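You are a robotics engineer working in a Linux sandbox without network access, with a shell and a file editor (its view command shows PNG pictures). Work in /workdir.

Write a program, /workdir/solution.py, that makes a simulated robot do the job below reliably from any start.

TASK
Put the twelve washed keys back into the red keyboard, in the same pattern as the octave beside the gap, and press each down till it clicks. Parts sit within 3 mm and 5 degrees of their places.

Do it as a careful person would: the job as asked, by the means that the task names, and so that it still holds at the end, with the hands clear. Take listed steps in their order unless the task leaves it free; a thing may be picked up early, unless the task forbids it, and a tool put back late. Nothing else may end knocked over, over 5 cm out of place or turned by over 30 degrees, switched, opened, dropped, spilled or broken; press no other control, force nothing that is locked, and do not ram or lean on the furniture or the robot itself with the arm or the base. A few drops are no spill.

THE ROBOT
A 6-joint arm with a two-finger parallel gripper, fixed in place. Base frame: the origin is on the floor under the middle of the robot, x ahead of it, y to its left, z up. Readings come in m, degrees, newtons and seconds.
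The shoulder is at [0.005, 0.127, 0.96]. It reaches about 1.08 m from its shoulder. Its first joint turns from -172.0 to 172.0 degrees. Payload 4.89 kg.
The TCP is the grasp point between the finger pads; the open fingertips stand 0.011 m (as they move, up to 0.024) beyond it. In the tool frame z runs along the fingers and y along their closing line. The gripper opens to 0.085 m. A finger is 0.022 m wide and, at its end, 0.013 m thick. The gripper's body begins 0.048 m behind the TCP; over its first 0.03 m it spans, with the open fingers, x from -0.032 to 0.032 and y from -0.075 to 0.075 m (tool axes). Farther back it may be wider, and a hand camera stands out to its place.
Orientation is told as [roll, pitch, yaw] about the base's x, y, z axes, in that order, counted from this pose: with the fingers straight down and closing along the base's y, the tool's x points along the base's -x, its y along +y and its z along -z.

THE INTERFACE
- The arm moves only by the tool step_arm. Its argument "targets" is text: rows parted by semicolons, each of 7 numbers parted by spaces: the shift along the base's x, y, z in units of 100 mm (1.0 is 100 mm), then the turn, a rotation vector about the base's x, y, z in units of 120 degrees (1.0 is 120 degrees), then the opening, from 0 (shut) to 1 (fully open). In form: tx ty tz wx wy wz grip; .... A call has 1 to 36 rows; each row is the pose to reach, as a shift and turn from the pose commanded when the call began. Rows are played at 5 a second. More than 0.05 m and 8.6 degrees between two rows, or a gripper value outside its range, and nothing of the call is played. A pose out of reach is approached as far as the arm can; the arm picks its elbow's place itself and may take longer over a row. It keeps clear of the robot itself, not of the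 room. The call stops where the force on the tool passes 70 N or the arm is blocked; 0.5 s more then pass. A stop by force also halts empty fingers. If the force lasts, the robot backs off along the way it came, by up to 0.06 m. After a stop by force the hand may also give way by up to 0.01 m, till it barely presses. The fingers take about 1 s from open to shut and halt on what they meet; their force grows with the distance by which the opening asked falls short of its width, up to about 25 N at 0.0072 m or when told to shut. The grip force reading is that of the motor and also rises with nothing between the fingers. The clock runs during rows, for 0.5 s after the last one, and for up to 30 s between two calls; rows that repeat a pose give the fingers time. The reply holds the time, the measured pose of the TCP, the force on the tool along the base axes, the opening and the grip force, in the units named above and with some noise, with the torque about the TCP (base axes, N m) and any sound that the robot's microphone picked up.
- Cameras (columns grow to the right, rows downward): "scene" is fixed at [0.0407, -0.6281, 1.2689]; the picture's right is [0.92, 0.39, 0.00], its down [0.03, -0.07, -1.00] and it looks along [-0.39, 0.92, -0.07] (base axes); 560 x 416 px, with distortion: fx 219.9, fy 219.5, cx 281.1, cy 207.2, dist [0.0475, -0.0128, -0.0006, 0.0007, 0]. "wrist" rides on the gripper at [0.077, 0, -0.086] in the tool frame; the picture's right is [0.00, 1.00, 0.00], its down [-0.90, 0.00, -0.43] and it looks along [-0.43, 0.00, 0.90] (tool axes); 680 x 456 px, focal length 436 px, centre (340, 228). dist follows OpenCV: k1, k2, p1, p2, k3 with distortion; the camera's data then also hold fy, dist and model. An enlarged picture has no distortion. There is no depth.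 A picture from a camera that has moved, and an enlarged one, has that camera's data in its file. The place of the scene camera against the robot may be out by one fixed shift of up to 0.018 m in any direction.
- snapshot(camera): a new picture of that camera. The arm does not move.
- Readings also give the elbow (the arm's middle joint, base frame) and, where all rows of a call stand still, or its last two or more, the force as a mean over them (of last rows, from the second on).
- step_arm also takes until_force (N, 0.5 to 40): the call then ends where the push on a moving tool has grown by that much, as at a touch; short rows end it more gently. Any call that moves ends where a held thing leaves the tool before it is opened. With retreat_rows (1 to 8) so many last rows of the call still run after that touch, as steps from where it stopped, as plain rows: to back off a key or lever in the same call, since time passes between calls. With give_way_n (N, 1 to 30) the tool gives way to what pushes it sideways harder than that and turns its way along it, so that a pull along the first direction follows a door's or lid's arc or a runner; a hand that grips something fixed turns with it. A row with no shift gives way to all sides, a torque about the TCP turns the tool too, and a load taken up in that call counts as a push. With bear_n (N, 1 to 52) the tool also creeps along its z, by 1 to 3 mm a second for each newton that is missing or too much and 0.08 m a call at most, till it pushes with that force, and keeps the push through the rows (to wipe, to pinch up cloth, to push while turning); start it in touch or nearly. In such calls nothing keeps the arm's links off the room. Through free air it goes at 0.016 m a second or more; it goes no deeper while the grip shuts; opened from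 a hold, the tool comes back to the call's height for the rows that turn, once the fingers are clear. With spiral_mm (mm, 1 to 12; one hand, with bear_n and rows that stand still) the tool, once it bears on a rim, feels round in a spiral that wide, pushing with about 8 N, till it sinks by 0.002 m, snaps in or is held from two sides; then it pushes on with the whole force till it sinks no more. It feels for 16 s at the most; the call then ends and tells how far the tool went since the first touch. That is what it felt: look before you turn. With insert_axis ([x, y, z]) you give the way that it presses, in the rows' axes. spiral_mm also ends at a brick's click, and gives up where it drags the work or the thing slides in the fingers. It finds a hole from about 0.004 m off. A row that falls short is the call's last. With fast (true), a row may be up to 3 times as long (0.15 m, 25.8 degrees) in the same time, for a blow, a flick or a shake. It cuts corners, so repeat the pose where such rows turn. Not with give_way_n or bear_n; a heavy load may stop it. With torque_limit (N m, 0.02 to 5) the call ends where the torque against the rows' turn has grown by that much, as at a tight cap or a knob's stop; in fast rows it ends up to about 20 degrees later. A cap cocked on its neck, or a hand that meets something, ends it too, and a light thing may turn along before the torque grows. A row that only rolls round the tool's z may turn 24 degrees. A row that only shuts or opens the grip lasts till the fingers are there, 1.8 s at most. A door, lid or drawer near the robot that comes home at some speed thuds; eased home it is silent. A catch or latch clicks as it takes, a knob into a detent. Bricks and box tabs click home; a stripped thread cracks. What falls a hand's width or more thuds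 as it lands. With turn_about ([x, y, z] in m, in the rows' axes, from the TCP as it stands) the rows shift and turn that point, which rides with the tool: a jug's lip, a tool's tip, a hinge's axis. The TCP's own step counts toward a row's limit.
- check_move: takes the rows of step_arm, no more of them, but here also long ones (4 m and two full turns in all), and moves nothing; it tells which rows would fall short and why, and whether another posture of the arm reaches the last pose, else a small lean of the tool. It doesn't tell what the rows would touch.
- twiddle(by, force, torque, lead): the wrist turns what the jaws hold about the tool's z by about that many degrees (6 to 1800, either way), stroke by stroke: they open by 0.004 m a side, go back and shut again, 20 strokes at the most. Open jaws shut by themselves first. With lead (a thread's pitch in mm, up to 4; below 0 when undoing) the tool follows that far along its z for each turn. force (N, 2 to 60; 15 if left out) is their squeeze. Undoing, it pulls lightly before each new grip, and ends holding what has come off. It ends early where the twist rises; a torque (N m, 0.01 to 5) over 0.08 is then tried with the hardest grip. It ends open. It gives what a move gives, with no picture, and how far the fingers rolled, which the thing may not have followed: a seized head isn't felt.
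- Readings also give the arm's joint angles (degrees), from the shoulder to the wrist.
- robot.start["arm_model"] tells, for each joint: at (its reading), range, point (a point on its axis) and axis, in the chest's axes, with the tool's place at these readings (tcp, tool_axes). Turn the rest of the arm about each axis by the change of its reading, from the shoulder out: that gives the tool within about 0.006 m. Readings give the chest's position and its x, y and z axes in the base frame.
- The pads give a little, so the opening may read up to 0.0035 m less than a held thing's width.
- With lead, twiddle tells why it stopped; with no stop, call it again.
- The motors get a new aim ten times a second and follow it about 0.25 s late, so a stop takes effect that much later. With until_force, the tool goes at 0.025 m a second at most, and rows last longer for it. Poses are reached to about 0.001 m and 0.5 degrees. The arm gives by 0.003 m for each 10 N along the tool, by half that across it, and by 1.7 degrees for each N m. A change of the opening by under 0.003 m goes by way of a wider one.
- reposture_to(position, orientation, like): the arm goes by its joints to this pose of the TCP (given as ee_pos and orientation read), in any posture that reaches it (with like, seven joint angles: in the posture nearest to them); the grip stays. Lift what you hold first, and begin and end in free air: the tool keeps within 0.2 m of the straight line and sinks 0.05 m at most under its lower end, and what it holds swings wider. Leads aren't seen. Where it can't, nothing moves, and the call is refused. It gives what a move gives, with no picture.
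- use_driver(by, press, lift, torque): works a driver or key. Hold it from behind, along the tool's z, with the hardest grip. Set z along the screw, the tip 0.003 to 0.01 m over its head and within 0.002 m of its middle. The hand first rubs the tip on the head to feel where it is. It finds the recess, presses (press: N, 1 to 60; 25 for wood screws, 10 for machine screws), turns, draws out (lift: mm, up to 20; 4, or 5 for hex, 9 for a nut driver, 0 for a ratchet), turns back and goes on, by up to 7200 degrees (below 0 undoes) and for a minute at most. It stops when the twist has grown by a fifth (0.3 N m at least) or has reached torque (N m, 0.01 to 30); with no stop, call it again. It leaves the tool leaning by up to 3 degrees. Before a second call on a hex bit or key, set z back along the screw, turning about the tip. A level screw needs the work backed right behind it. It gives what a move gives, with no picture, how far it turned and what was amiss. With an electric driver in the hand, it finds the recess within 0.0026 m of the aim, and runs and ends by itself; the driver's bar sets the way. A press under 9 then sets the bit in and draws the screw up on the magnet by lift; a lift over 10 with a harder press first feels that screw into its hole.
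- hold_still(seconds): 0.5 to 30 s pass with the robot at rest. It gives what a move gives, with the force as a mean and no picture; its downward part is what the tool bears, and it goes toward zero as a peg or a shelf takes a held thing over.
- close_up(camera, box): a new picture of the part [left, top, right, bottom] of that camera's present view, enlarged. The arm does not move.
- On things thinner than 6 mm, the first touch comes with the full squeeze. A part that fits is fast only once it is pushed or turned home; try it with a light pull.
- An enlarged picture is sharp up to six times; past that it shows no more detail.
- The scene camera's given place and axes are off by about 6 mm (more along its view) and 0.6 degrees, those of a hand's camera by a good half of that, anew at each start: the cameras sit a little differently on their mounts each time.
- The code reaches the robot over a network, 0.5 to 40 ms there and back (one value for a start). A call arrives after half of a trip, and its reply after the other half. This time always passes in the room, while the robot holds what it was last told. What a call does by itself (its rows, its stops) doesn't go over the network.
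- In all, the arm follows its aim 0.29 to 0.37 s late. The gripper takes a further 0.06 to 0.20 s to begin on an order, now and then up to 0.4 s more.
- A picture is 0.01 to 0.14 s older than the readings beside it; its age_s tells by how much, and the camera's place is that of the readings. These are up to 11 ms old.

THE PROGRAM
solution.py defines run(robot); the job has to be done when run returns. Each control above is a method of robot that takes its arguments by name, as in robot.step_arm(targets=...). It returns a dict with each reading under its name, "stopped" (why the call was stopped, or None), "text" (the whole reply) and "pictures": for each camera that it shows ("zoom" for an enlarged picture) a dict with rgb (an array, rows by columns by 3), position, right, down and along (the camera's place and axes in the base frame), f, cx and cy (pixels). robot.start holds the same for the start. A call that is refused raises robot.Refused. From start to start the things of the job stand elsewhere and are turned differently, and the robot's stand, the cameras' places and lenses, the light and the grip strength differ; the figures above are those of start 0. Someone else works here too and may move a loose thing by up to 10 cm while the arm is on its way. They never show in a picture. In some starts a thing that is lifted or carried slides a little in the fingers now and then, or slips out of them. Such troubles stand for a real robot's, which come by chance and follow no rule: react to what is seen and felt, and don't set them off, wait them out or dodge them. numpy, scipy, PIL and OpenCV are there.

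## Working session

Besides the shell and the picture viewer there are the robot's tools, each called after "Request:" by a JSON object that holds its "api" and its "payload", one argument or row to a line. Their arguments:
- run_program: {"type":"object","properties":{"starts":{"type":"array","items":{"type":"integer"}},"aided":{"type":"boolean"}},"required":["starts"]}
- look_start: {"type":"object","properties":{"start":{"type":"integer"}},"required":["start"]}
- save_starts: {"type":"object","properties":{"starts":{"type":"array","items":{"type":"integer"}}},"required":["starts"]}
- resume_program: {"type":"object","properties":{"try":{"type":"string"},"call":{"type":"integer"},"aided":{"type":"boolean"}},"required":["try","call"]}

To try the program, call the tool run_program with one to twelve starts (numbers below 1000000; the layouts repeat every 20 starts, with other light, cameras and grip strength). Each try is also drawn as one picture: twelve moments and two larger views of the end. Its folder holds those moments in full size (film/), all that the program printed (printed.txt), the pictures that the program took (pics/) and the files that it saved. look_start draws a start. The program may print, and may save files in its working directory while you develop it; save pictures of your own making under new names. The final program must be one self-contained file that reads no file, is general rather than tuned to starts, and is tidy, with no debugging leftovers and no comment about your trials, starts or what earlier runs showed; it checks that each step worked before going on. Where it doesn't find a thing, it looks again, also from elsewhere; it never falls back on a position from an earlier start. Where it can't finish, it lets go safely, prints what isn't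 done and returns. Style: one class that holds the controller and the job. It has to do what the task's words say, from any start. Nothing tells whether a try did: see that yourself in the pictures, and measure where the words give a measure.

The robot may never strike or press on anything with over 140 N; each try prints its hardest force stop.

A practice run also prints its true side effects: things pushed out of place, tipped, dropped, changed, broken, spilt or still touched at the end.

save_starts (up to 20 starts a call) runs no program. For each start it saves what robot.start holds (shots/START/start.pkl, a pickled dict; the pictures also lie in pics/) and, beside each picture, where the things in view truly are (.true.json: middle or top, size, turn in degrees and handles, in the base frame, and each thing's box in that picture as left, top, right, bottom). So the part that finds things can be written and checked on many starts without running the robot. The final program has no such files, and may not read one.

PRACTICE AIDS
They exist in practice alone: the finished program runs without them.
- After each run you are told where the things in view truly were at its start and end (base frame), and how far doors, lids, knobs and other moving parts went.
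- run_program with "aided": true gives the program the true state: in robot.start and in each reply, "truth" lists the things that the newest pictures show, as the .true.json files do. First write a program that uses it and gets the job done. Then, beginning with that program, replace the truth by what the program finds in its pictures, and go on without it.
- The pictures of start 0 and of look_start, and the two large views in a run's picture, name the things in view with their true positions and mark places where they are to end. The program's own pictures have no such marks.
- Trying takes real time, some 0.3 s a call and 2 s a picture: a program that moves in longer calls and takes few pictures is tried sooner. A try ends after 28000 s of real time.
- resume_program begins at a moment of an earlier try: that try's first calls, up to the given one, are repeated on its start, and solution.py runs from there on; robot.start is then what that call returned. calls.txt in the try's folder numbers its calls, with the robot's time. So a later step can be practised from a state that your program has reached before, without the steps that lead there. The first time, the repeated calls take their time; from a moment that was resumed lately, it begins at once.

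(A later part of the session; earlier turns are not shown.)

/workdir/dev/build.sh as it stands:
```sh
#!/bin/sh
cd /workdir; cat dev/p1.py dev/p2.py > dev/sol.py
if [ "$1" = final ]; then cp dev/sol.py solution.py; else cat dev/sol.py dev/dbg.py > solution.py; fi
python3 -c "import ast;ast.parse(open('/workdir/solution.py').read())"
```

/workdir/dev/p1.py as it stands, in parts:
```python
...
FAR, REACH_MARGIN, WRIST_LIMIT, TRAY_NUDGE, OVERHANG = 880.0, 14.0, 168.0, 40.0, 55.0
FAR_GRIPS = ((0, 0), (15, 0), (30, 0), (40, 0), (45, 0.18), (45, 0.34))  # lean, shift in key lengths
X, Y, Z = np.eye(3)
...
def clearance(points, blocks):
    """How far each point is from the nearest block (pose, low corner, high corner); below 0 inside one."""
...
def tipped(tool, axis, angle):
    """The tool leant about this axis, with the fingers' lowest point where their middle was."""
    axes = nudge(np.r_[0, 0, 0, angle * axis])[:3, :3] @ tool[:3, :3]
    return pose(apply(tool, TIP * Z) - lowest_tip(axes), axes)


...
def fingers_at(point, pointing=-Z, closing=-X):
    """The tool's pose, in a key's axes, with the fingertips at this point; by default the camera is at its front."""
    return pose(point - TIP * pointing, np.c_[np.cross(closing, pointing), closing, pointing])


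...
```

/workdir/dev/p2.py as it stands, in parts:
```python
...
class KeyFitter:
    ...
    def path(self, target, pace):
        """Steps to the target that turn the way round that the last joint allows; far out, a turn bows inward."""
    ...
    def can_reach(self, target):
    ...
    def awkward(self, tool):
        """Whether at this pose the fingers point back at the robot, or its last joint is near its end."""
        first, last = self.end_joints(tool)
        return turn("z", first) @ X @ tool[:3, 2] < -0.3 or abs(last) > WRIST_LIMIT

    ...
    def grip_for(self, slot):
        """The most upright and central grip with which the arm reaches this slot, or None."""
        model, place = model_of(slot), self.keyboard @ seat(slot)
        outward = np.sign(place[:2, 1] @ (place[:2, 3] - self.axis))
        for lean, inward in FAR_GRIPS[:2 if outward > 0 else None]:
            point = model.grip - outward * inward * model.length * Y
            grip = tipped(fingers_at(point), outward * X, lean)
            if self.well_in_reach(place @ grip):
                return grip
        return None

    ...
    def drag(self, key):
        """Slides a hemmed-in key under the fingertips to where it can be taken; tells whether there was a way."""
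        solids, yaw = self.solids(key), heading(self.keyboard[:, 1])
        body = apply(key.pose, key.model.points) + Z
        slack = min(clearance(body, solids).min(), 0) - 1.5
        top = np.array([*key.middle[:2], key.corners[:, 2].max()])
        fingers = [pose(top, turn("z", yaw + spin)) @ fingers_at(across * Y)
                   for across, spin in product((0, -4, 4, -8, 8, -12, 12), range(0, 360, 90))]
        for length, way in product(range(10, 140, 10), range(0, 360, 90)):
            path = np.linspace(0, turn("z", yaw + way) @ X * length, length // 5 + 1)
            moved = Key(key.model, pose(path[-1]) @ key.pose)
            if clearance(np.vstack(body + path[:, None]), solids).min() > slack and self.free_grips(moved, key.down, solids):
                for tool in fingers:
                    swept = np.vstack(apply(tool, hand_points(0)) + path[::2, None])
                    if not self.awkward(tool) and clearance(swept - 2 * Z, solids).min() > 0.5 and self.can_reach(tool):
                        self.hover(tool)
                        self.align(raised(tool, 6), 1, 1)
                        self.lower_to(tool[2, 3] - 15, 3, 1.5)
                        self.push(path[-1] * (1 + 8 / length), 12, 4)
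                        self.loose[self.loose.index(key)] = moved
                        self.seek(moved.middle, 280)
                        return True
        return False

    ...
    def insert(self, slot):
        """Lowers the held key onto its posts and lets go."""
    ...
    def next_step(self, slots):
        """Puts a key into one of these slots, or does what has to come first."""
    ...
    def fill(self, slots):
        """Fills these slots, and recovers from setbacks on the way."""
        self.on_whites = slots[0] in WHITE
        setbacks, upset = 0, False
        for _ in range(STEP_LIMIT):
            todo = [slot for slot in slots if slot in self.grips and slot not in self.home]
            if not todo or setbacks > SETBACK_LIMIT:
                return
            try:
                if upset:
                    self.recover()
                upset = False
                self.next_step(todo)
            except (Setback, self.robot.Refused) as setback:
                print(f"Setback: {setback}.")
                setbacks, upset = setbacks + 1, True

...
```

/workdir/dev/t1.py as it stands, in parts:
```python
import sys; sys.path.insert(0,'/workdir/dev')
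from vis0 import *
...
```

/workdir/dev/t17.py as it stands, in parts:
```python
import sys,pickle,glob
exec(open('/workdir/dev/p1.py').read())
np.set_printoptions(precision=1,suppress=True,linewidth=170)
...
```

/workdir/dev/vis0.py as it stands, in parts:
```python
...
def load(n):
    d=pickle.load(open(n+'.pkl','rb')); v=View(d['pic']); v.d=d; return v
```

```bash
cd /workdir; sed -n 228,302p runs/026_start4/log.txt | cut -c1-230; sed -n 405,441p runs/026_start4/log.txt | cut -c1-230
```

```text
    ! snap stopped in row 18: the force on the tool changed by as much as was asked; the commanded pose now lies on the row's line, as far along as the tool got
 t736 next_step([F#, G#, A#])
  t736 pick(blk[349.2 651.3 754.6][ -0.   -0.3 -44. ]q0.91, [ 0.  -4.4 14.2][180. -15. -90.]) held-off [ 0.   0.   0.2 -0.   0.   0. ]
     fit view106 blk[348.9 651.3 755. ][ -0.   -0.3 -44. ]q0.99
   t745 take(blk[348.9 651.3 755. ][ -0.   -0.3 -44. ]q0.99, [ 0.  -4.4 14.2][180. -15. -90.], 12.30)
    t745 align([346.  648.1 785.9][-180.  -15. -134.], 0.60, 1.00) miss [ 0.4  0.4 -0.4  0.   0.1  0.3]
    t747 lower_to(769.22, 5, 3) tip-kb -13.6 F[-0.2, -0.1, -0.1]
    t749 set_fingers(0) gap 12.6
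  t751 insert(F#)
   t761 measure_held(view107) held-off [-0.3 -0.7  2.8 -1.3 -0.   0.3]
      fit view107 blk[-47.8 930.4 822.6][ -1.3  -0.4 136.4]q1.00
   t761 track_keyboard(view107) -> True kb [ 51.  918.  756.2][  0.    0.  135.9]
   t761 align([-55.  922.4 811.2][180.  -13.7  45.6], 0.30, 0.50) miss [ 0.5  0.1 -1.2 -0.1 -0.2  0.1]
   t765 lower_to(783.04, 4) tip-kb 0.8 F[-0.6, -2.2, 5.7]
   t772 set_fingers(18.60) gap 18.3
  t774 press(F#) tip-kb 2.8
    ! snap 
 t784 next_step([G#, A#])
  t784 pick(blk[388.8 613.2 754.4][  0.2  -0.3 -43.9]q0.75, [ 0.  -4.4 14.2][180. -15. -90.]) held-off [ 0.   0.4  0.8 -0.   0.   0. ]
     fit view108 blk[388.5 612.8 755.2][  0.3  -0.3 -43.9]q0.99
   t795 take(blk[388.5 612.8 755.2][  0.3  -0.3 -43.9]q0.99, [ 0.  -4.4 14.2][180. -15. -90.], 12.30)
    t795 align([385.5 609.5 786.2][ 180.   -14.7 -133.9], 0.60, 1.00) miss [-0.2 -0.1  0.1 -0.  -0.   0. ]
    t797 lower_to(769.35, 5, 3) tip-kb -13.9 F[-0.5, 0.7, -0.4]
    t799 set_fingers(0) gap 13.1
  t800 insert(G#)
   t812 measure_held(view109) held-off [-0.3 -0.4 -3.4 -0.7 -0.   0.2]
      fit view109 blk[-65.7 948.1 814.8][ -0.8  -0.6 136.2]q0.97
   t812 track_keyboard(view109) -> True kb [ 51.  918.  756.2][  0.    0.  135.9]
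   t812 align([-74.2 941.2 817.4][180.  -14.3  45.7], 0.30, 0.50) miss [ 0.7  0.  -1.6 -0.2 -0.3  0.2]
   t813 lower_to(783.10, 4) tip-kb 15.8 F[2.4, 0.0, -0.7]
   t821 measure_held(view110) held-off [-0.3 -0.4 -3.4 -0.7 -0.   0.2]
      fit view110 blk[-69.3 944.6 819.2][ -0.8  -0.4 136.1]q0.97
      fit view110 blk[-69.2 944.7 819.6][ -0.   -0.4 136.1]q0.97
   t821 track_keyboard(view110) -> True kb [ 51.  918.  756.2][  0.    0.  135.9]
   t821 align([-74.2 941.2 817.4][180.  -14.3  45.8], 0.30, 0.50) miss [ 0.4  0.1 -1.3 -0.1  0.1  0.1]
   t824 lower_to(783.10, 4) tip-kb 11.4 F[2.0, 1.7, -2.2]
   t830 set_fingers(17.50) gap 17.3
  t832 press(G#) tip-kb 9.1
    ! snap 
 t840 next_step([A#]) -> RAISED Setback('the key did not click')
  t840 pick(blk[428.5 574.9 754.4][  0.1   0.  -43.9]q0.93, [ 0.   2.6 14.5][180. -30. -90.]) held-off [ 0.  -1.   0.7  0.   0.   0. ]
     fit view111 blk[428.1 574.5 755. ][  0.1   0.  -43.8]q0.91
   t852 take(blk[428.1 574.5 755. ][  0.1   0.  -43.8]q0.91, [ 0.   2.6 14.5][180. -30. -90.], 12.30)
    t852 align([429.9 576.3 786.3][ 180.   -29.9 -133.8], 0.60, 1.00) miss [ 0.3  0.1 -1.7  0.  -0.1  0.1]
    t855 lower_to(769.47, 5, 3) tip-kb -14.0 F[0.1, -0.3, -0.2]
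    t858 set_fingers(0) gap 12.8
  t859 insert(A#)
   t870 measure_held(view112) held-off [-0.3 -0.4 -2.1  0.5 -0.   0.2]
      fit view112 blk[-87.1 964.8 817.5][  0.7  -0.2 136.4]q0.85
   t870 track_keyboard(view112) -> True kb [ 50.8 918.  756.2][  0.    0.  135.9]
   t870 align([-98.9 954.5 816.3][180.  -30.5  45.7], 0.30, 0.50) miss [ 0.2 -0.2 -0.7 -0.3  0.2  0.2]
   t878 lower_to(783.37, 4) tip-kb 13.5 F[1.2, 0.3, 1.3]
   t883 set_fingers(18.00) gap 18.2
  t884 press(A#) -> RAISED Setback('the key did not click') tip-kb 4.3
 t925 recover()
  t925 free_hand() -> [-98.  972.8 745.2]
  t925 look_from_above([ 50.8 918.  756.2]) -> view113
  t937 track_keyboard(view113) -> True kb [ 51.  917.9 756.2][  0.    0.  135.9]
  t937 seek([-98.  972.8 745.2], 330)
   t937 examine([-98.  972.8 745.2], 330) -> [view114, view115, view116, view117] missing E# | A1.09 F1.09 B1.10 G1.08
   t948 examine([-105.1  964.   756.5], 280) -> [view118, view119, view120, view121] missing E | A1.09 F1.09 B1.10 G1.08 blk[-112.5  972.1  766.9][  1.4  45.4 137.2]q0.73
 t973 next_step([A#]) -> RAISED Setback('no key can be taken')
  t973 rearrange(blk[-112.5  972.1  766.9][  1.4  45.4 137.2]q0.73) -> False
  t973 drag(blk[-112.5  972.1  766.9][  1.4  45.4 137.2]q0.73) -> False
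  t973 rearrange(blk[-112.5  972.1  766.9][  1.4  45.4 137.2]q0.73) -> False
  t973 drag(blk[-112.5  972.1  766.9][  1.4  45.4 137.2]q0.73) -> False
  t973 rearrange(blk[-112.5  972.1  766.9][  1.4  45.4 137.2]q0.73) -> False
  t973 drag(blk[-112.5  972.1  766.9][  1.4  45.4 137.2]q0.73) -> False
 t973 recover()
  t973 free_hand() -> [-196.   890.9  745.2]
  t973 look_from_above([ 51.  917.9 756.2]) -> view122
  t1076 track_keyboard(view122) -> True kb [ 50.9 917.9 756.2][  0.    0.  135.9]
  t1076 seek([-196.   890.9  745.2], 330)
   t1076 examine([-196.   890.9  745.2], 330) -> [view123, view124, view125, view126] missing E | A1.09 F1.09 B1.10 G1.08 blk[-113.1  971.5  767.6][  0.4  44.4 136.3]q0.64
 t1087 next_step([A#]) -> RAISED Setback('no key can be taken')
   t2135 examine([-383.3  461.8  745.2], 330) -> [view163, view164, view165, view166] missing E | A1.09 F1.09 B1.10 G1.08 blk[-113.1  971.5  767.6][  0.4  44.4 136.3]q0.64
 t2147 next_step([A#]) -> RAISED Setback('no key can be taken')
  t2147 rearrange(blk[-113.1  971.5  767.6][  0.4  44.4 136.3]q0.64) -> False
  t2147 drag(blk[-113.1  971.5  767.6][  0.4  44.4 136.3]q0.64) -> False
  t2147 rearrange(blk[-113.1  971.5  767.6][  0.4  44.4 136.3]q0.64) -> False
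  t2147 drag(blk[-113.1  971.5  767.6][  0.4  44.4 136.3]q0.64) -> False
  t2147 rearrange(blk[-113.1  971.5  767.6][  0.4  44.4 136.3]q0.64) -> False
  t2147 drag(blk[-113.1  971.5  767.6][  0.4  44.4 136.3]q0.64) -> False
 t2147 review()
 t2267 put_back([ 18.7 995.6 756.1][  0.    0.  131.5])
  t2267 slide_keyboard([-270, 77, -18], [1. 0. 0.], 83.28)
   t2272 lower_to(762.43, 5, 3) tip-kb -12.4 F[0.6, 0.2, 0.3]
   t2277 locate_keyboard() leans E:15/34 F:15/34 G:30/35 A:30/35 B:45/61 F#:15/-11 G#:15/-11 A#:30/-10 n=12
    t2277 find_keyboard() -> view171
     t2277 look_from_above([ 50.8 917.7 756.2]) -> view171
    t2284 calibrate(view171) -> True kb [ 50.8 917.5 756.5][  0.    0.  135.9] mount [-1.7 -2.3  4.6 -0.  -0.1 -0.4]
  t2302 slide_keyboard([-20, 215, -18], [-0. -1. -0.], 32.37)
   t2307 lower_to(762.67, 5, 3) tip-kb -18.5 F[0.6, -1.0, 1.0]
   t2319 locate_keyboard() leans E:15/34 F:15/34 G:30/35 A:30/35 B:45/61 F#:15/-11 G#:30/-10 A#:30/-10 n=12
    t2319 find_keyboard() -> view178
     t2319 look_from_above([ 50.8 917.5 756.5]) -> view178
    t2325 calibrate(view178) -> True kb [ 54.4 922.  756.4][  0.    0.  135.8] mount [-2.  -2.1  4.5  0.  -0.  -0.6]
  t2344 slide_keyboard([-270, 77, -18], [1. 0. 0.], 82.81)
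   t2351 lower_to(762.62, 5, 3) tip-kb -12.9 F[0.6, 0.4, 0.3]
   t2357 locate_keyboard() leans E:15/34 F:15/34 G:30/35 A:30/35 B:45/61 F#:15/-11 G#:30/-10 A#:30/-10 n=12
    t2357 find_keyboard() -> view185
     t2357 look_from_above([ 54.4 922.  756.4]) -> view185
    t2363 calibrate(view185) -> True kb [ 54.7 922.2 756.4][  0.    0.  135.5] mount [-1.7 -2.8  4.7 -0.1 -0.1 -0.3]
  t2381 slide_keyboard([-20, 215, -18], [-0. -1. -0.], 25.92)
   t2388 lower_to(762.57, 5, 3) tip-kb -17.7 F[-0.9, 0.1, 0.1]
   t2400 locate_keyboard() leans D:15/34 E:15/34 F:30/35 G:30/35 A:40/37 B:45/83 F#:15/-11 G#:30/-10 A#:40/-8 n=12
    t2400 find_keyboard() -> view192
     t2400 look_from_above([ 54.7 922.2 756.4]) -> view192
    t2407 calibrate(view192) -> True kb [ 68.7 936.6 756.3][  0.    0.  135.3] mount [-1.5 -2.3  4.7 -0.  -0.1 -0.5]
 t2425 withdraw()
  t2425 free_hand() -> [138.8 879.2 745.3]
cpu 896 views 199
```

View /workdir/runs/026_start4/film.png

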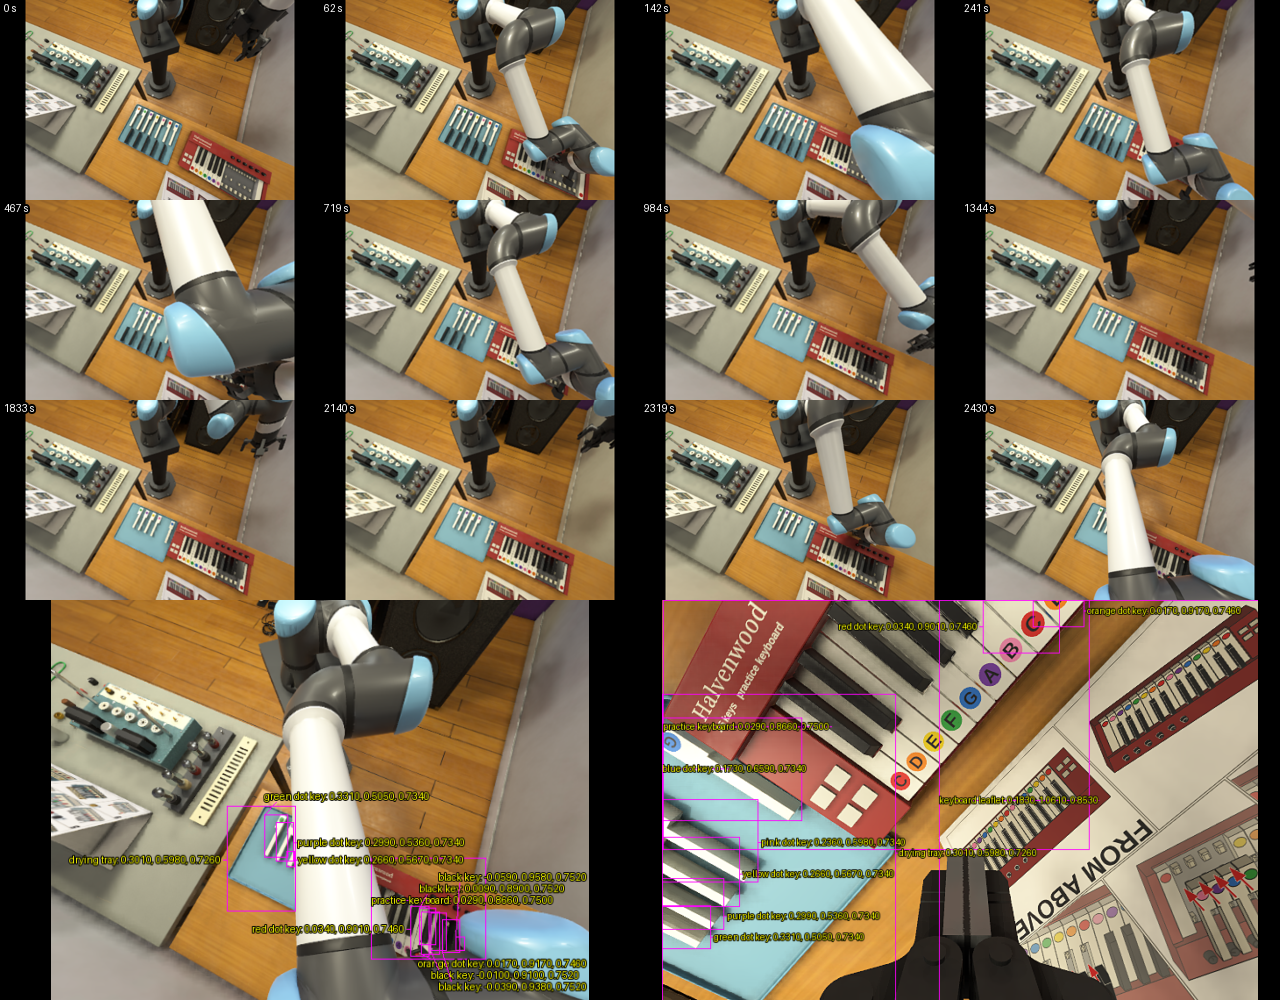

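```bash
cd /workdir; cat dev/ed.py; cp dev/p1.py dev/p1_v3.py; cp dev/p2.py dev/p2_v3.py; cat > dev/e5.py <<'EOF'
import sys; sys.path.insert(0,'/workdir/dev')
def sub(f,a,b):
    s=open(f).read(); assert s.count(a)==1,(s.count(a),a); open(f,'w').write(s.replace(a,b))
P1,P2='/workdir/dev/p1.py','/workdir/dev/p2.py'
sub(P1,"FAR_GRIPS = ((0, 0), (15, 0), (30, 0), (40, 0), (45, 0.18), (45, 0.34))  # lean, shift in key lengths",
"FAR_GRIPS = ((0, 0), (15, 0.08), (30, 0.08), (40, 0.08), (45, 0.18), (45, 0.34))  # lean, key lengths rearward")
sub(P2,"""        for lean, inward in FAR_GRIPS[:2 if outward > 0 else None]:
            point = model.grip - outward * inward * model.length * Y
            grip = tipped(fingers_at(point), outward * X, lean)
""","""        for lean, shift in FAR_GRIPS if outward < 0 else ((0, 0), (15, 0)):
            grip = tipped(fingers_at(model.grip + shift * model.length * Y), outward * X, lean)
""")
sub(P2,"""                   for across, spin in product((0, -4, 4, -8, 8, -12, 12), range(0, 360, 90))]
        for length, way in product(range(10, 140, 10), range(0, 360, 90)):
""","""                   for across, spin in product((0, -4, 4, -8, 8, -12, 12), range(0, 360, 90))]
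        fingers = [tool for tool in fingers if not self.awkward(tool) and self.can_reach(tool)]
        for length, way in product(range(10, 140, 10), range(0, 360, 90)):
""")
sub(P2,"if not self.awkward(tool) and clearance(swept - 2 * Z, solids).min() > 0.5 and self.can_reach(tool):","if clearance(swept - 2 * Z, solids).min() > 0.5:")
sub(P2,"""                self.next_step(todo)
""","""                self.next_step(np.roll(todo, -setbacks).tolist())
""")
EOF
python3 dev/e5.py && dev/build.sh; python3 - <<'EOF'
import json,glob,numpy as np
for s in range(20):
    f=glob.glob(f'/workdir/shots/{s}/pics/*scene.true.json')+glob.glob(f'/workdir/shots/{s}/*scene.true.json')
    print(s,f[:1])
    if f and s==0: print(open(f[0]).read()[:600])
EOF
```

```text
def sub(s,a,b):
    assert s.count(a)==1,(s.count(a),a); return s.replace(a,b)
def between(s,a,b,new):
    i=s.index(a); j=s.index(b,i); return s[:i]+new+s[j:]
0 ['/workdir/shots/0/pics/000_scene.true.json']
{"time_s": 0.0, "things": [{"name": "practice keyboard", "centre": [0.155, 0.88, 0.75], "size": [0.43, 0.2, 0.06], "yaw": -54.0, "tilt": 0, "foot_top_z": [0.72, 0.78], "box": [376, 262, 442, 300]}, {"name": "red dot key", "centre": [0.361, 0.613, 0.734], "size": [0.022, 0.135, 0.02], "yaw": -45.0, "tilt": 0, "foot_top_z": [0.724, 0.744], "box": [437, 302, 460, 314]}, {"name": "orange dot key", "centre": [0.517, 0.457, 0.734], "size": [0.022, 0.135, 0.02], "yaw": -45.0, "tilt": 0, "foot_top_z": [0.724, 0.744], "box": [500, 331, 528, 347]}, {"name": "yellow dot key", "centre": [0.424, 0.551, 0.7
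1 ['/workdir/shots/1/pics/000_scene.true.json']
2 ['/workdir/shots/2/pics/000_scene.true.json']
3 ['/workdir/shots/3/pics/000_scene.true.json']
4 ['/workdir/shots/4/pics/000_scene.true.json']
5 ['/workdir/shots/5/pics/000_scene.true.json']
6 ['/workdir/shots/6/pics/000_scene.true.json']
7 ['/workdir/shots/7/pics/000_scene.true.json']
8 ['/workdir/shots/8/pics/000_scene.true.json']
9 ['/workdir/shots/9/pics/000_scene.true.json']
10 ['/workdir/shots/10/pics/000_scene.true.json']
11 ['/workdir/shots/11/pics/000_scene.true.json']
12 ['/workdir/shots/12/pics/000_scene.true.json']
13 ['/workdir/shots/13/pics/000_scene.true.json']
14 ['/workdir/shots/14/pics/000_scene.true.json']
15 ['/workdir/shots/15/pics/000_scene.true.json']
16 ['/workdir/shots/16/pics/000_scene.true.json']
17 ['/workdir/shots/17/pics/000_scene.true.json']
18 ['/workdir/shots/18/pics/000_scene.true.json']
19 ['/workdir/shots/19/pics/000_scene.true.json']
```

```bash
cd /workdir; python3 - <<'EOF'
import json,glob,numpy as np
for s in range(20):
    th={}
    for f in glob.glob(f'/workdir/shots/{s}/pics/*.true.json'):
        for t in json.load(open(f))['things']: th.setdefault(t['name'],t)
    k=th.get('practice keyboard'); tr=th.get('drying tray')
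    ks=[t for n,t in th.items() if 'key' in n and 'keyboard' not in n]
    print(s, k and (k['centre'][:2],k['yaw'],round(np.hypot(*k['centre'][:2]),3)), tr and (tr['centre'][:2],tr['yaw']), [round(np.hypot(*t['centre'][:2]),2) for t in ks][:3], ks and ks[0]['yaw'])
EOF
```

```text
0 ([0.155, 0.88], -54.0, np.float64(0.894)) None [np.float64(0.71), np.float64(0.69), np.float64(0.7)] -45.0
1 ([0.064, 0.804], -40.0, np.float64(0.807)) None [np.float64(0.62), np.float64(0.59), np.float64(0.6)] -45.0
2 ([-0.006, 0.85], -49.0, np.float64(0.85)) None [np.float64(0.61), np.float64(0.54), np.float64(0.57)] -45.0
3 ([0.053, 0.761], -44.0, np.float64(0.763)) ([0.35, 0.477], -45.0) [np.float64(0.57), np.float64(0.54), np.float64(0.55)] -45.0
4 ([-0.025, 0.928], 131.0, np.float64(0.928)) None [np.float64(0.67), np.float64(0.6), np.float64(0.64)] -45.0
5 ([0.065, 0.843], -43.0, np.float64(0.846)) None [np.float64(0.63), np.float64(0.59), np.float64(0.6)] -45.0
6 ([0.625, 0.693], -86.0, np.float64(0.933)) None [np.float64(0.65), np.float64(0.59), np.float64(0.62)] -90.0
7 ([0.029, 0.831], -45.0, np.float64(0.832)) ([0.315, 0.513], -45.0) [np.float64(0.58), np.float64(0.54), np.float64(0.56)] -45.0
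8 ([0.037, 0.837], -55.0, np.float64(0.838)) None [np.float64(0.63), np.float64(0.59), np.float64(0.6)] -45.0
9 ([0.139, 0.792], -48.0, np.float64(0.804)) ([0.456, 0.513], -45.0) [np.float64(0.65), np.float64(0.65), np.float64(0.64)] -45.0
10 ([0.041, 0.767], -44.0, np.float64(0.768)) ([0.35, 0.477], -45.0) [np.float64(0.57), np.float64(0.54), np.float64(0.55)] -45.0
11 ([0.016, 0.713], -43.0, np.float64(0.713)) None [np.float64(0.52), np.float64(0.49), np.float64(0.5)] -45.0
12 ([0.012, 0.785], -50.0, np.float64(0.785)) None [np.float64(0.58), np.float64(0.54), np.float64(0.56)] -45.0
13 ([0.025, 0.928], -42.0, np.float64(0.928)) ([0.35, 0.619], -45.0) [np.float64(0.7), np.float64(0.64), np.float64(0.67)] -45.0
14 ([0.103, 0.821], -47.0, np.float64(0.827)) ([0.421, 0.548], -45.0) [np.float64(0.66), np.float64(0.64), np.float64(0.64)] -45.0
15 ([0.039, 0.747], -51.0, np.float64(0.748)) ([0.35, 0.477], -45.0) [np.float64(0.57), np.float64(0.54), np.float64(0.55)] -45.0
16 ([0.123, 0.84], -37.0, np.float64(0.849)) None [np.float64(0.66), np.float64(0.64), np.float64(0.64)] -45.0
17 ([-0.007, 0.847], -51.0, np.float64(0.847)) ([0.278, 0.551], -45.0) [np.float64(0.61), np.float64(0.54), np.float64(0.57)] -45.0
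18 ([0.614, 0.666], -85.0, np.float64(0.906)) ([0.635, 0.24], -90.0) [np.float64(0.67), np.float64(0.6), np.float64(0.64)] -90.0
19 ([0.007, 0.847], -43.0, np.float64(0.847)) None [np.float64(0.65), np.float64(0.59), np.float64(0.62)] -45.0
```

Request:
{"api": "run_program", "payload": {
  "starts": [4,14,15]
}}

```text
start 4: the program ran to its end; ended at 1231 s after 1007 calls; force stops 0; side effects: none; picture: runs/028_start4/film.png
truly, at the start (base frame, m): practice keyboard middle [-0.025, 0.928, 0.75], turned 131.0 degrees; red dot key middle [0.185, 0.648, 0.734], turned -45.0 degrees; orange dot key middle [0.34, 0.493, 0.734], turned -45.0 degrees; yellow dot key middle [0.247, 0.586, 0.734], turned -45.0 degrees; green dot key middle [0.309, 0.524, 0.734], turned -45.0 degrees; blue dot key middle [0.153, 0.68, 0.734], turned -45.0 degrees; purple dot key middle [0.278, 0.555, 0.734], turned -45.0 degrees; pink dot key middle [0.216, 0.617, 0.734], turned -45.0 degrees; black key middle [0.252, 0.747, 0.739], turned -45.0 degrees; black key middle [0.291, 0.709, 0.739], turned -45.0 degrees; black key middle [0.33, 0.67, 0.739], turned -45.0 degrees; black key middle [0.369, 0.631, 0.739], turned -45.0 degrees; black key middle [0.408, 0.592, 0.739], turned -45.0 degrees
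truly, at the end (base frame, m): practice keyboard middle [-0.026, 0.922, 0.75], turned 136.0 degrees; red dot key middle [-0.022, 0.957, 0.746], turned 136.0 degrees; orange dot key middle [-0.038, 0.973, 0.746], turned 136.0 degrees; yellow dot key middle [-0.055, 0.99, 0.746], turned 136.0 degrees; green dot key middle [-0.072, 1.006, 0.746], turned 136.0 degrees; blue dot key middle [-0.089, 1.022, 0.746], turned 136.0 degrees; purple dot key middle [-0.106, 1.039, 0.746], turned 136.0 degrees; black key middle [-0.046, 0.946, 0.752], turned 136.0 degrees; keyboard leaflet middle [0.183, 1.061, 0.853], turned -45.0 degrees
Setback: the key would not go into its slot.
Setback: the key would not go into its slot.
All twelve keys are home.

start 14: the program ran to its end; ended at 625 s after 432 calls; force stops 0; side effects: none; picture: runs/028_start14/film.png
truly, at the start (base frame, m): practice keyboard middle [0.103, 0.821, 0.75], turned -47.0 degrees; red dot key middle [0.326, 0.578, 0.734], turned -45.0 degrees; orange dot key middle [0.482, 0.422, 0.734], turned -45.0 degrees; yellow dot key middle [0.388, 0.515, 0.734], turned -45.0 degrees; green dot key middle [0.45, 0.453, 0.734], turned -45.0 degrees; blue dot key middle [0.295, 0.609, 0.734], turned -45.0 degrees; purple dot key middle [0.419, 0.484, 0.734], turned -45.0 degrees; pink dot key middle [0.357, 0.547, 0.734], turned -45.0 degrees; black key middle [0.394, 0.677, 0.739], turned -45.0 degrees; black key middle [0.433, 0.638, 0.739], turned -45.0 degrees; black key middle [0.472, 0.599, 0.739], turned -45.0 degrees; black key middle [0.511, 0.56, 0.739], turned -45.0 degrees; black key middle [0.549, 0.521, 0.739], turned -45.0 degrees; drying tray middle [0.421, 0.548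, 0.726], turned -45.0 degrees
truly, at the end (base frame, m): practice keyboard middle [0.103, 0.821, 0.75], turned -47.0 degrees; red dot key middle [0.098, 0.786, 0.746], turned -47.0 degrees; orange dot key middle [0.114, 0.769, 0.746], turned -47.0 degrees; yellow dot key middle [0.13, 0.752, 0.746], turned -47.0 degrees; green dot key middle [0.146, 0.735, 0.746], turned -47.0 degrees; blue dot key middle [0.162, 0.718, 0.746], turned -47.0 degrees; purple dot key middle [0.178, 0.701, 0.746], turned -47.0 degrees; pink dot key middle [0.194, 0.684, 0.746], turned -47.0 degrees; black key middle [0.123, 0.796, 0.752], turned -47.0 degrees; black key middle [0.141, 0.776, 0.752], turned -47.0 degrees; black key middle [0.17, 0.746, 0.752], turned -47.0 degrees; black key middle [0.188, 0.726, 0.751], turned -47.0 degrees; black key middle [0.206, 0.707, 0.752], turned -47.0 degrees; keyboard leaflet middle [0.305, 1.021, 0.853], turned -45.0 degrees
Setback: the key did not click.
All twelve keys are home.

start 15: the program ran to its end; ended at 481 s after 341 calls; force stops 0; side effects: none; picture: runs/028_start15/film.png
truly, at the start (base frame, m): practice keyboard middle [0.039, 0.747, 0.75], turned -51.0 degrees; red dot key middle [0.255, 0.507, 0.734], turned -45.0 degrees; orange dot key middle [0.411, 0.351, 0.734], turned -45.0 degrees; yellow dot key middle [0.317, 0.445, 0.734], turned -45.0 degrees; green dot key middle [0.38, 0.383, 0.734], turned -45.0 degrees; blue dot key middle [0.224, 0.538, 0.734], turned -45.0 degrees; purple dot key middle [0.349, 0.414, 0.734], turned -45.0 degrees; pink dot key middle [0.286, 0.476, 0.734], turned -45.0 degrees; black key middle [0.323, 0.606, 0.739], turned -45.0 degrees; black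 key middle [0.362, 0.567, 0.739], turned -45.0 degrees; black key middle [0.401, 0.528, 0.739], turned -45.0 degrees; black key middle [0.44, 0.489, 0.739], turned -45.0 degrees; black key middle [0.479, 0.45, 0.739], turned -45.0 degrees; drying tray middle [0.35, 0.477, 0.726], turned -45.0 degrees
truly, at the end (base frame, m): practice keyboard middle [0.039, 0.747, 0.75], turned -51.0 degrees; red dot key middle [0.03, 0.713, 0.746], turned -51.0 degrees; orange dot key middle [0.045, 0.695, 0.746], turned -51.0 degrees; yellow dot key middle [0.06, 0.676, 0.746], turned -51.0 degrees; green dot key middle [0.074, 0.658, 0.746], turned -51.0 degrees; blue dot key middle [0.089, 0.64, 0.746], turned -51.0 degrees; purple dot key middle [0.104, 0.621, 0.746], turned -51.0 degrees; pink dot key middle [0.118, 0.603, 0.746], turned -51.0 degrees; black key middle [0.055, 0.722, 0.752], turned -51.0 degrees; black key middle [0.073, 0.699, 0.751], turned -51.0 degrees; black key middle [0.099, 0.667, 0.751], turned -51.0 degrees; black key middle [0.115, 0.646, 0.752], turned -51.0 degrees; black key middle [0.132, 0.625, 0.752], turned -51.0 degrees; keyboard leaflet middle [0.225, 0.933, 0.853], turned -47.0 degrees
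All twelve keys are home.
```

```bash
cd /workdir; grep -n "RAISED" runs/028_start4/log.txt | cut -c1-200; grep -n "lower_to.*, 4)\|press" runs/028_start4/log.txt | cut -c1-120; echo; grep -n -B14 -A26 "press.*RAISED" runs/028_start14/log.txt | cut -c1-230
```

```text
47: t237 next_step([D, E, F, G, A, B]) -> RAISED Setback('the key would not go into its slot')
54:  t254 insert(D) -> RAISED Setback('the key would not go into its slot')
156: t565 next_step([G, D]) -> RAISED Setback('the key would not go into its slot')
163:  t582 insert(D) -> RAISED Setback('the key would not go into its slot')
43:   t224 lower_to(781.27, 4) tip-kb 1.3 F[2.3, -1.4, -0.1]
45:  t229 press(C) tip-kb -0.3
59:   t276 lower_to(781.14, 4) tip-kb 1.4 F[-0.2, 0.5, -0.7]
65:   t290 lower_to(781.14, 4) tip-kb 1.0 F[1.0, 0.1, 0.9]
71:   t305 lower_to(781.14, 4) tip-kb 1.5 F[0.3, 0.8, -0.3]
77:   t317 lower_to(781.14, 4) tip-kb 0.7 F[0.5, 0.4, 1.6]
102:   t396 lower_to(783.11, 4) tip-kb 0.1 F[-0.2, 0.4, 0.0]
104:  t401 press(E) tip-kb -1.9
118:   t447 lower_to(782.67, 4) tip-kb 0.1 F[-1.6, 0.4, -0.5]
120:  t452 press(F) tip-kb -3.7
135:   t496 lower_to(783.35, 4) tip-kb 0.1 F[1.1, 0.1, 0.3]
137:  t501 press(A) tip-kb -2.5
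152:   t551 lower_to(782.50, 4) tip-kb -0.0 F[0.1, 0.4, -0.1]
154:  t556 press(B) tip-kb -2.6
168:   t601 lower_to(781.18, 4) tip-kb 1.0 F[-0.2, -1.0, -0.9]
174:   t610 lower_to(781.18, 4) tip-kb 1.0 F[-0.4, 0.7, -0.3]
180:   t619 lower_to(781.18, 4) tip-kb 1.4 F[0.8, 0.2, -0.9]
186:   t631 lower_to(781.18, 4) tip-kb 0.8 F[-0.2, -0.5, -0.2]
210:   t715 lower_to(781.20, 4) tip-kb -0.1 F[1.1, -0.2, 2.2]
212:  t720 press(D) tip-kb -0.4
227:   t759 lower_to(783.11, 4) tip-kb 0.6 F[1.4, -0.9, -1.7]
229:  t764 press(G) tip-kb -1.8
245:   t817 lower_to(781.09, 4) tip-kb 1.6 F[0.2, -2.0, 7.3]
247:  t828 press(C#) tip-kb 10.4
262:   t867 lower_to(781.09, 4) tip-kb 8.7 F[1.0, -0.4, -0.3]
264:  t873 press(D#) tip-kb 10.6
278:   t916 lower_to(782.99, 4) tip-kb 22.4 F[0.6, 0.2, 1.2]
283:   t931 lower_to(783.33, 4) tip-kb 22.1 F[0.3, 0.8, 1.2]
288:   t941 lower_to(783.41, 4) tip-kb 22.1 F[0.3, 1.8, 1.5]
293:   t952 lower_to(781.88, 4) tip-kb 8.8 F[1.1, 0.1, -0.1]
295:  t958 press(F#) tip-kb 9.1
309:   t1002 lower_to(783.01, 4) tip-kb 0.2 F[0.4, -1.9, 7.6]
311:  t1012 press(G#) tip-kb 2.5
325:   t1056 lower_to(783.45, 4) tip-kb 22.8 F[-0.2, 0.9, 0.7]
330:   t1070 lower_to(782.11, 4) tip-kb 18.9 F[0.8, 0.3, 0.1]
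336:   t1080 lower_to(782.11, 4) tip-kb 19.1 F[-0.2, -0.1, 0.5]
342:   t1088 lower_to(782.10, 4) tip-kb 9.7 F[-1.0, -1.8, -0.8]
344:  t1094 press(A#) tip-kb 8.7

63-  t164 pick(F[415.3 418.  743.7][  0.2   0.  -44.9]q1.09, [-5.1 45.  13.7][180.   0. -90.]) held-off [ 0.  -0.4  0.6  0.   0.   0. ]
64-     fit view18 F[415.1 417.6 743.7][  0.2   0.  -44.9]q1.00
65-   t168 take(F[415.1 417.6 743.7][  0.2   0.  -44.9]q1.00, [-5.1 45.  13.7][180.   0. -90.], 12.00)
66-    t168 align([443.2 453.1 772.9][ 180.     0.2 -134.9], 0.60, 1.00) miss [-0.4 -0.6 -1.1 -0.2  0.1 -0.3]
67-    t173 lower_to(757.60, 5, 3) tip-kb -23.4 F[0.0, 0.9, 0.2]
68-    t175 set_fingers(0) gap 12.3
69-  t177 insert(F)
70-   t182 measure_held(view19) held-off [ 0.2 -0.4  0.6  0.   0.   0.1]
71-      fit view19 F[108.1 702.8 808.4][  0.6  -0.1 -46.7]q0.78
72-      fit view19 F[108.3 702.8 807.7][  0.1  -0.1 -46.6]q0.77
73-   t182 track_keyboard(view19) -> True kb [ 61.  751.8 756.2][  0.    0.  -46.8]
74-   t182 align([138.8 735.3 802.5][-180.    -0.  -136.8], 0.30, 0.50) miss [-0.4  0.  -0.4  0.1 -0.2  0.4]
75-   t184 lower_to(781.05, 4) tip-kb 0.8 F[-0.4, 0.2, -0.8]
76-   t188 set_fingers(18.10) gap 18.5
77:  t190 press(F) -> RAISED Setback('the key did not click') tip-kb 11.3
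78- t219 recover()
79-  t219 free_hand() -> [140.3 734.9 745.2]
80-  t219 look_from_above([ 61.  751.8 756.2]) -> view20
81-  t225 track_keyboard(view20) -> True kb [ 60.8 752.3 756.2][  0.    0.  -46.8]
82-  t225 seek([140.3 734.9 745.2], 330)
83-   t225 examine([140.3 734.9 745.2], 330) -> [view21, view22, view23, view24] missing  | A1.06 B1.02 #0.90 blk[549.6 521.7 754. ][ -0.2   0.1 -45. ]q0.75 #0.79 G1.01 #0.77 #0.82 F[107.3 699.2 767.6][  0.1   0.8 -47.1]q1.06
84- t235 next_step([G, A, B, F])
85-  t235 pick(F[107.3 699.2 767.6][  0.1   0.8 -47.1]q1.06, [-5.1 45.  13.7][180.   0. -90.]) held-off [0.  0.4 0.5 0.  0.  0. ]
86-     fit view25 F[107.2 699.  767.6][  0.1   0.8 -47.2]q0.85
87-   t240 take(F[107.2 699.  767.6][  0.1   0.8 -47.2]q0.85, [-5.1 45.  13.7][180.   0. -90.], 12.00)
88-    t240 align([136.6 733.4 796.7][ 180.     0.1 -137.2], 0.60, 1.00) miss [ 0.5  0.3 -1.5 -0.1  0.1 -0.2]
89-    t243 lower_to(781.42, 5, 3) tip-kb 0.4 F[0.3, 0.2, -0.8]
90-    t245 set_fingers(0) gap 12.0
91-  t247 insert(F)
92-   t250 measure_held(view26) held-off [0.3 0.4 0.5 0.  0.  0.1]
93-      fit view26 F[109.2 700.9 808.5][  0.4   0.1 -46.8]q0.82
94-      fit view26 F[109.  700.9 809.5][ -0.    0.1 -46.9]q0.72
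95-   t250 track_keyboard(view26) -> True kb [ 61.3 752.1 756.2][  0.    0.  -46.8]
96-   t250 align([138.4 735.1 802.6][-180.    -0.  -136.9], 0.30, 0.50) miss [-0.4 -0.3  2.  -0.1 -0.   0.1]
97-   t251 lower_to(781.05, 4) tip-kb 0.7 F[0.0, -1.2, -0.3]
98-   t254 set_fingers(18.00) gap 18.5
99-  t256 press(F) tip-kb -0.7
100-    ! snap 
101- t264 next_step([A, B, G])
102-  t264 pick(A[384.2 449.1 743.7][  0.2   0.5 -45. ]q1.06, [ 1.5 45.  13.7][180.   0. -90.]) held-off [ 0.  -2.5  0.4  0.   0.   0. ]
103-     fit view27 A[384.1 448.8 743.8][  0.2   0.5 -45. ]q1.00
```

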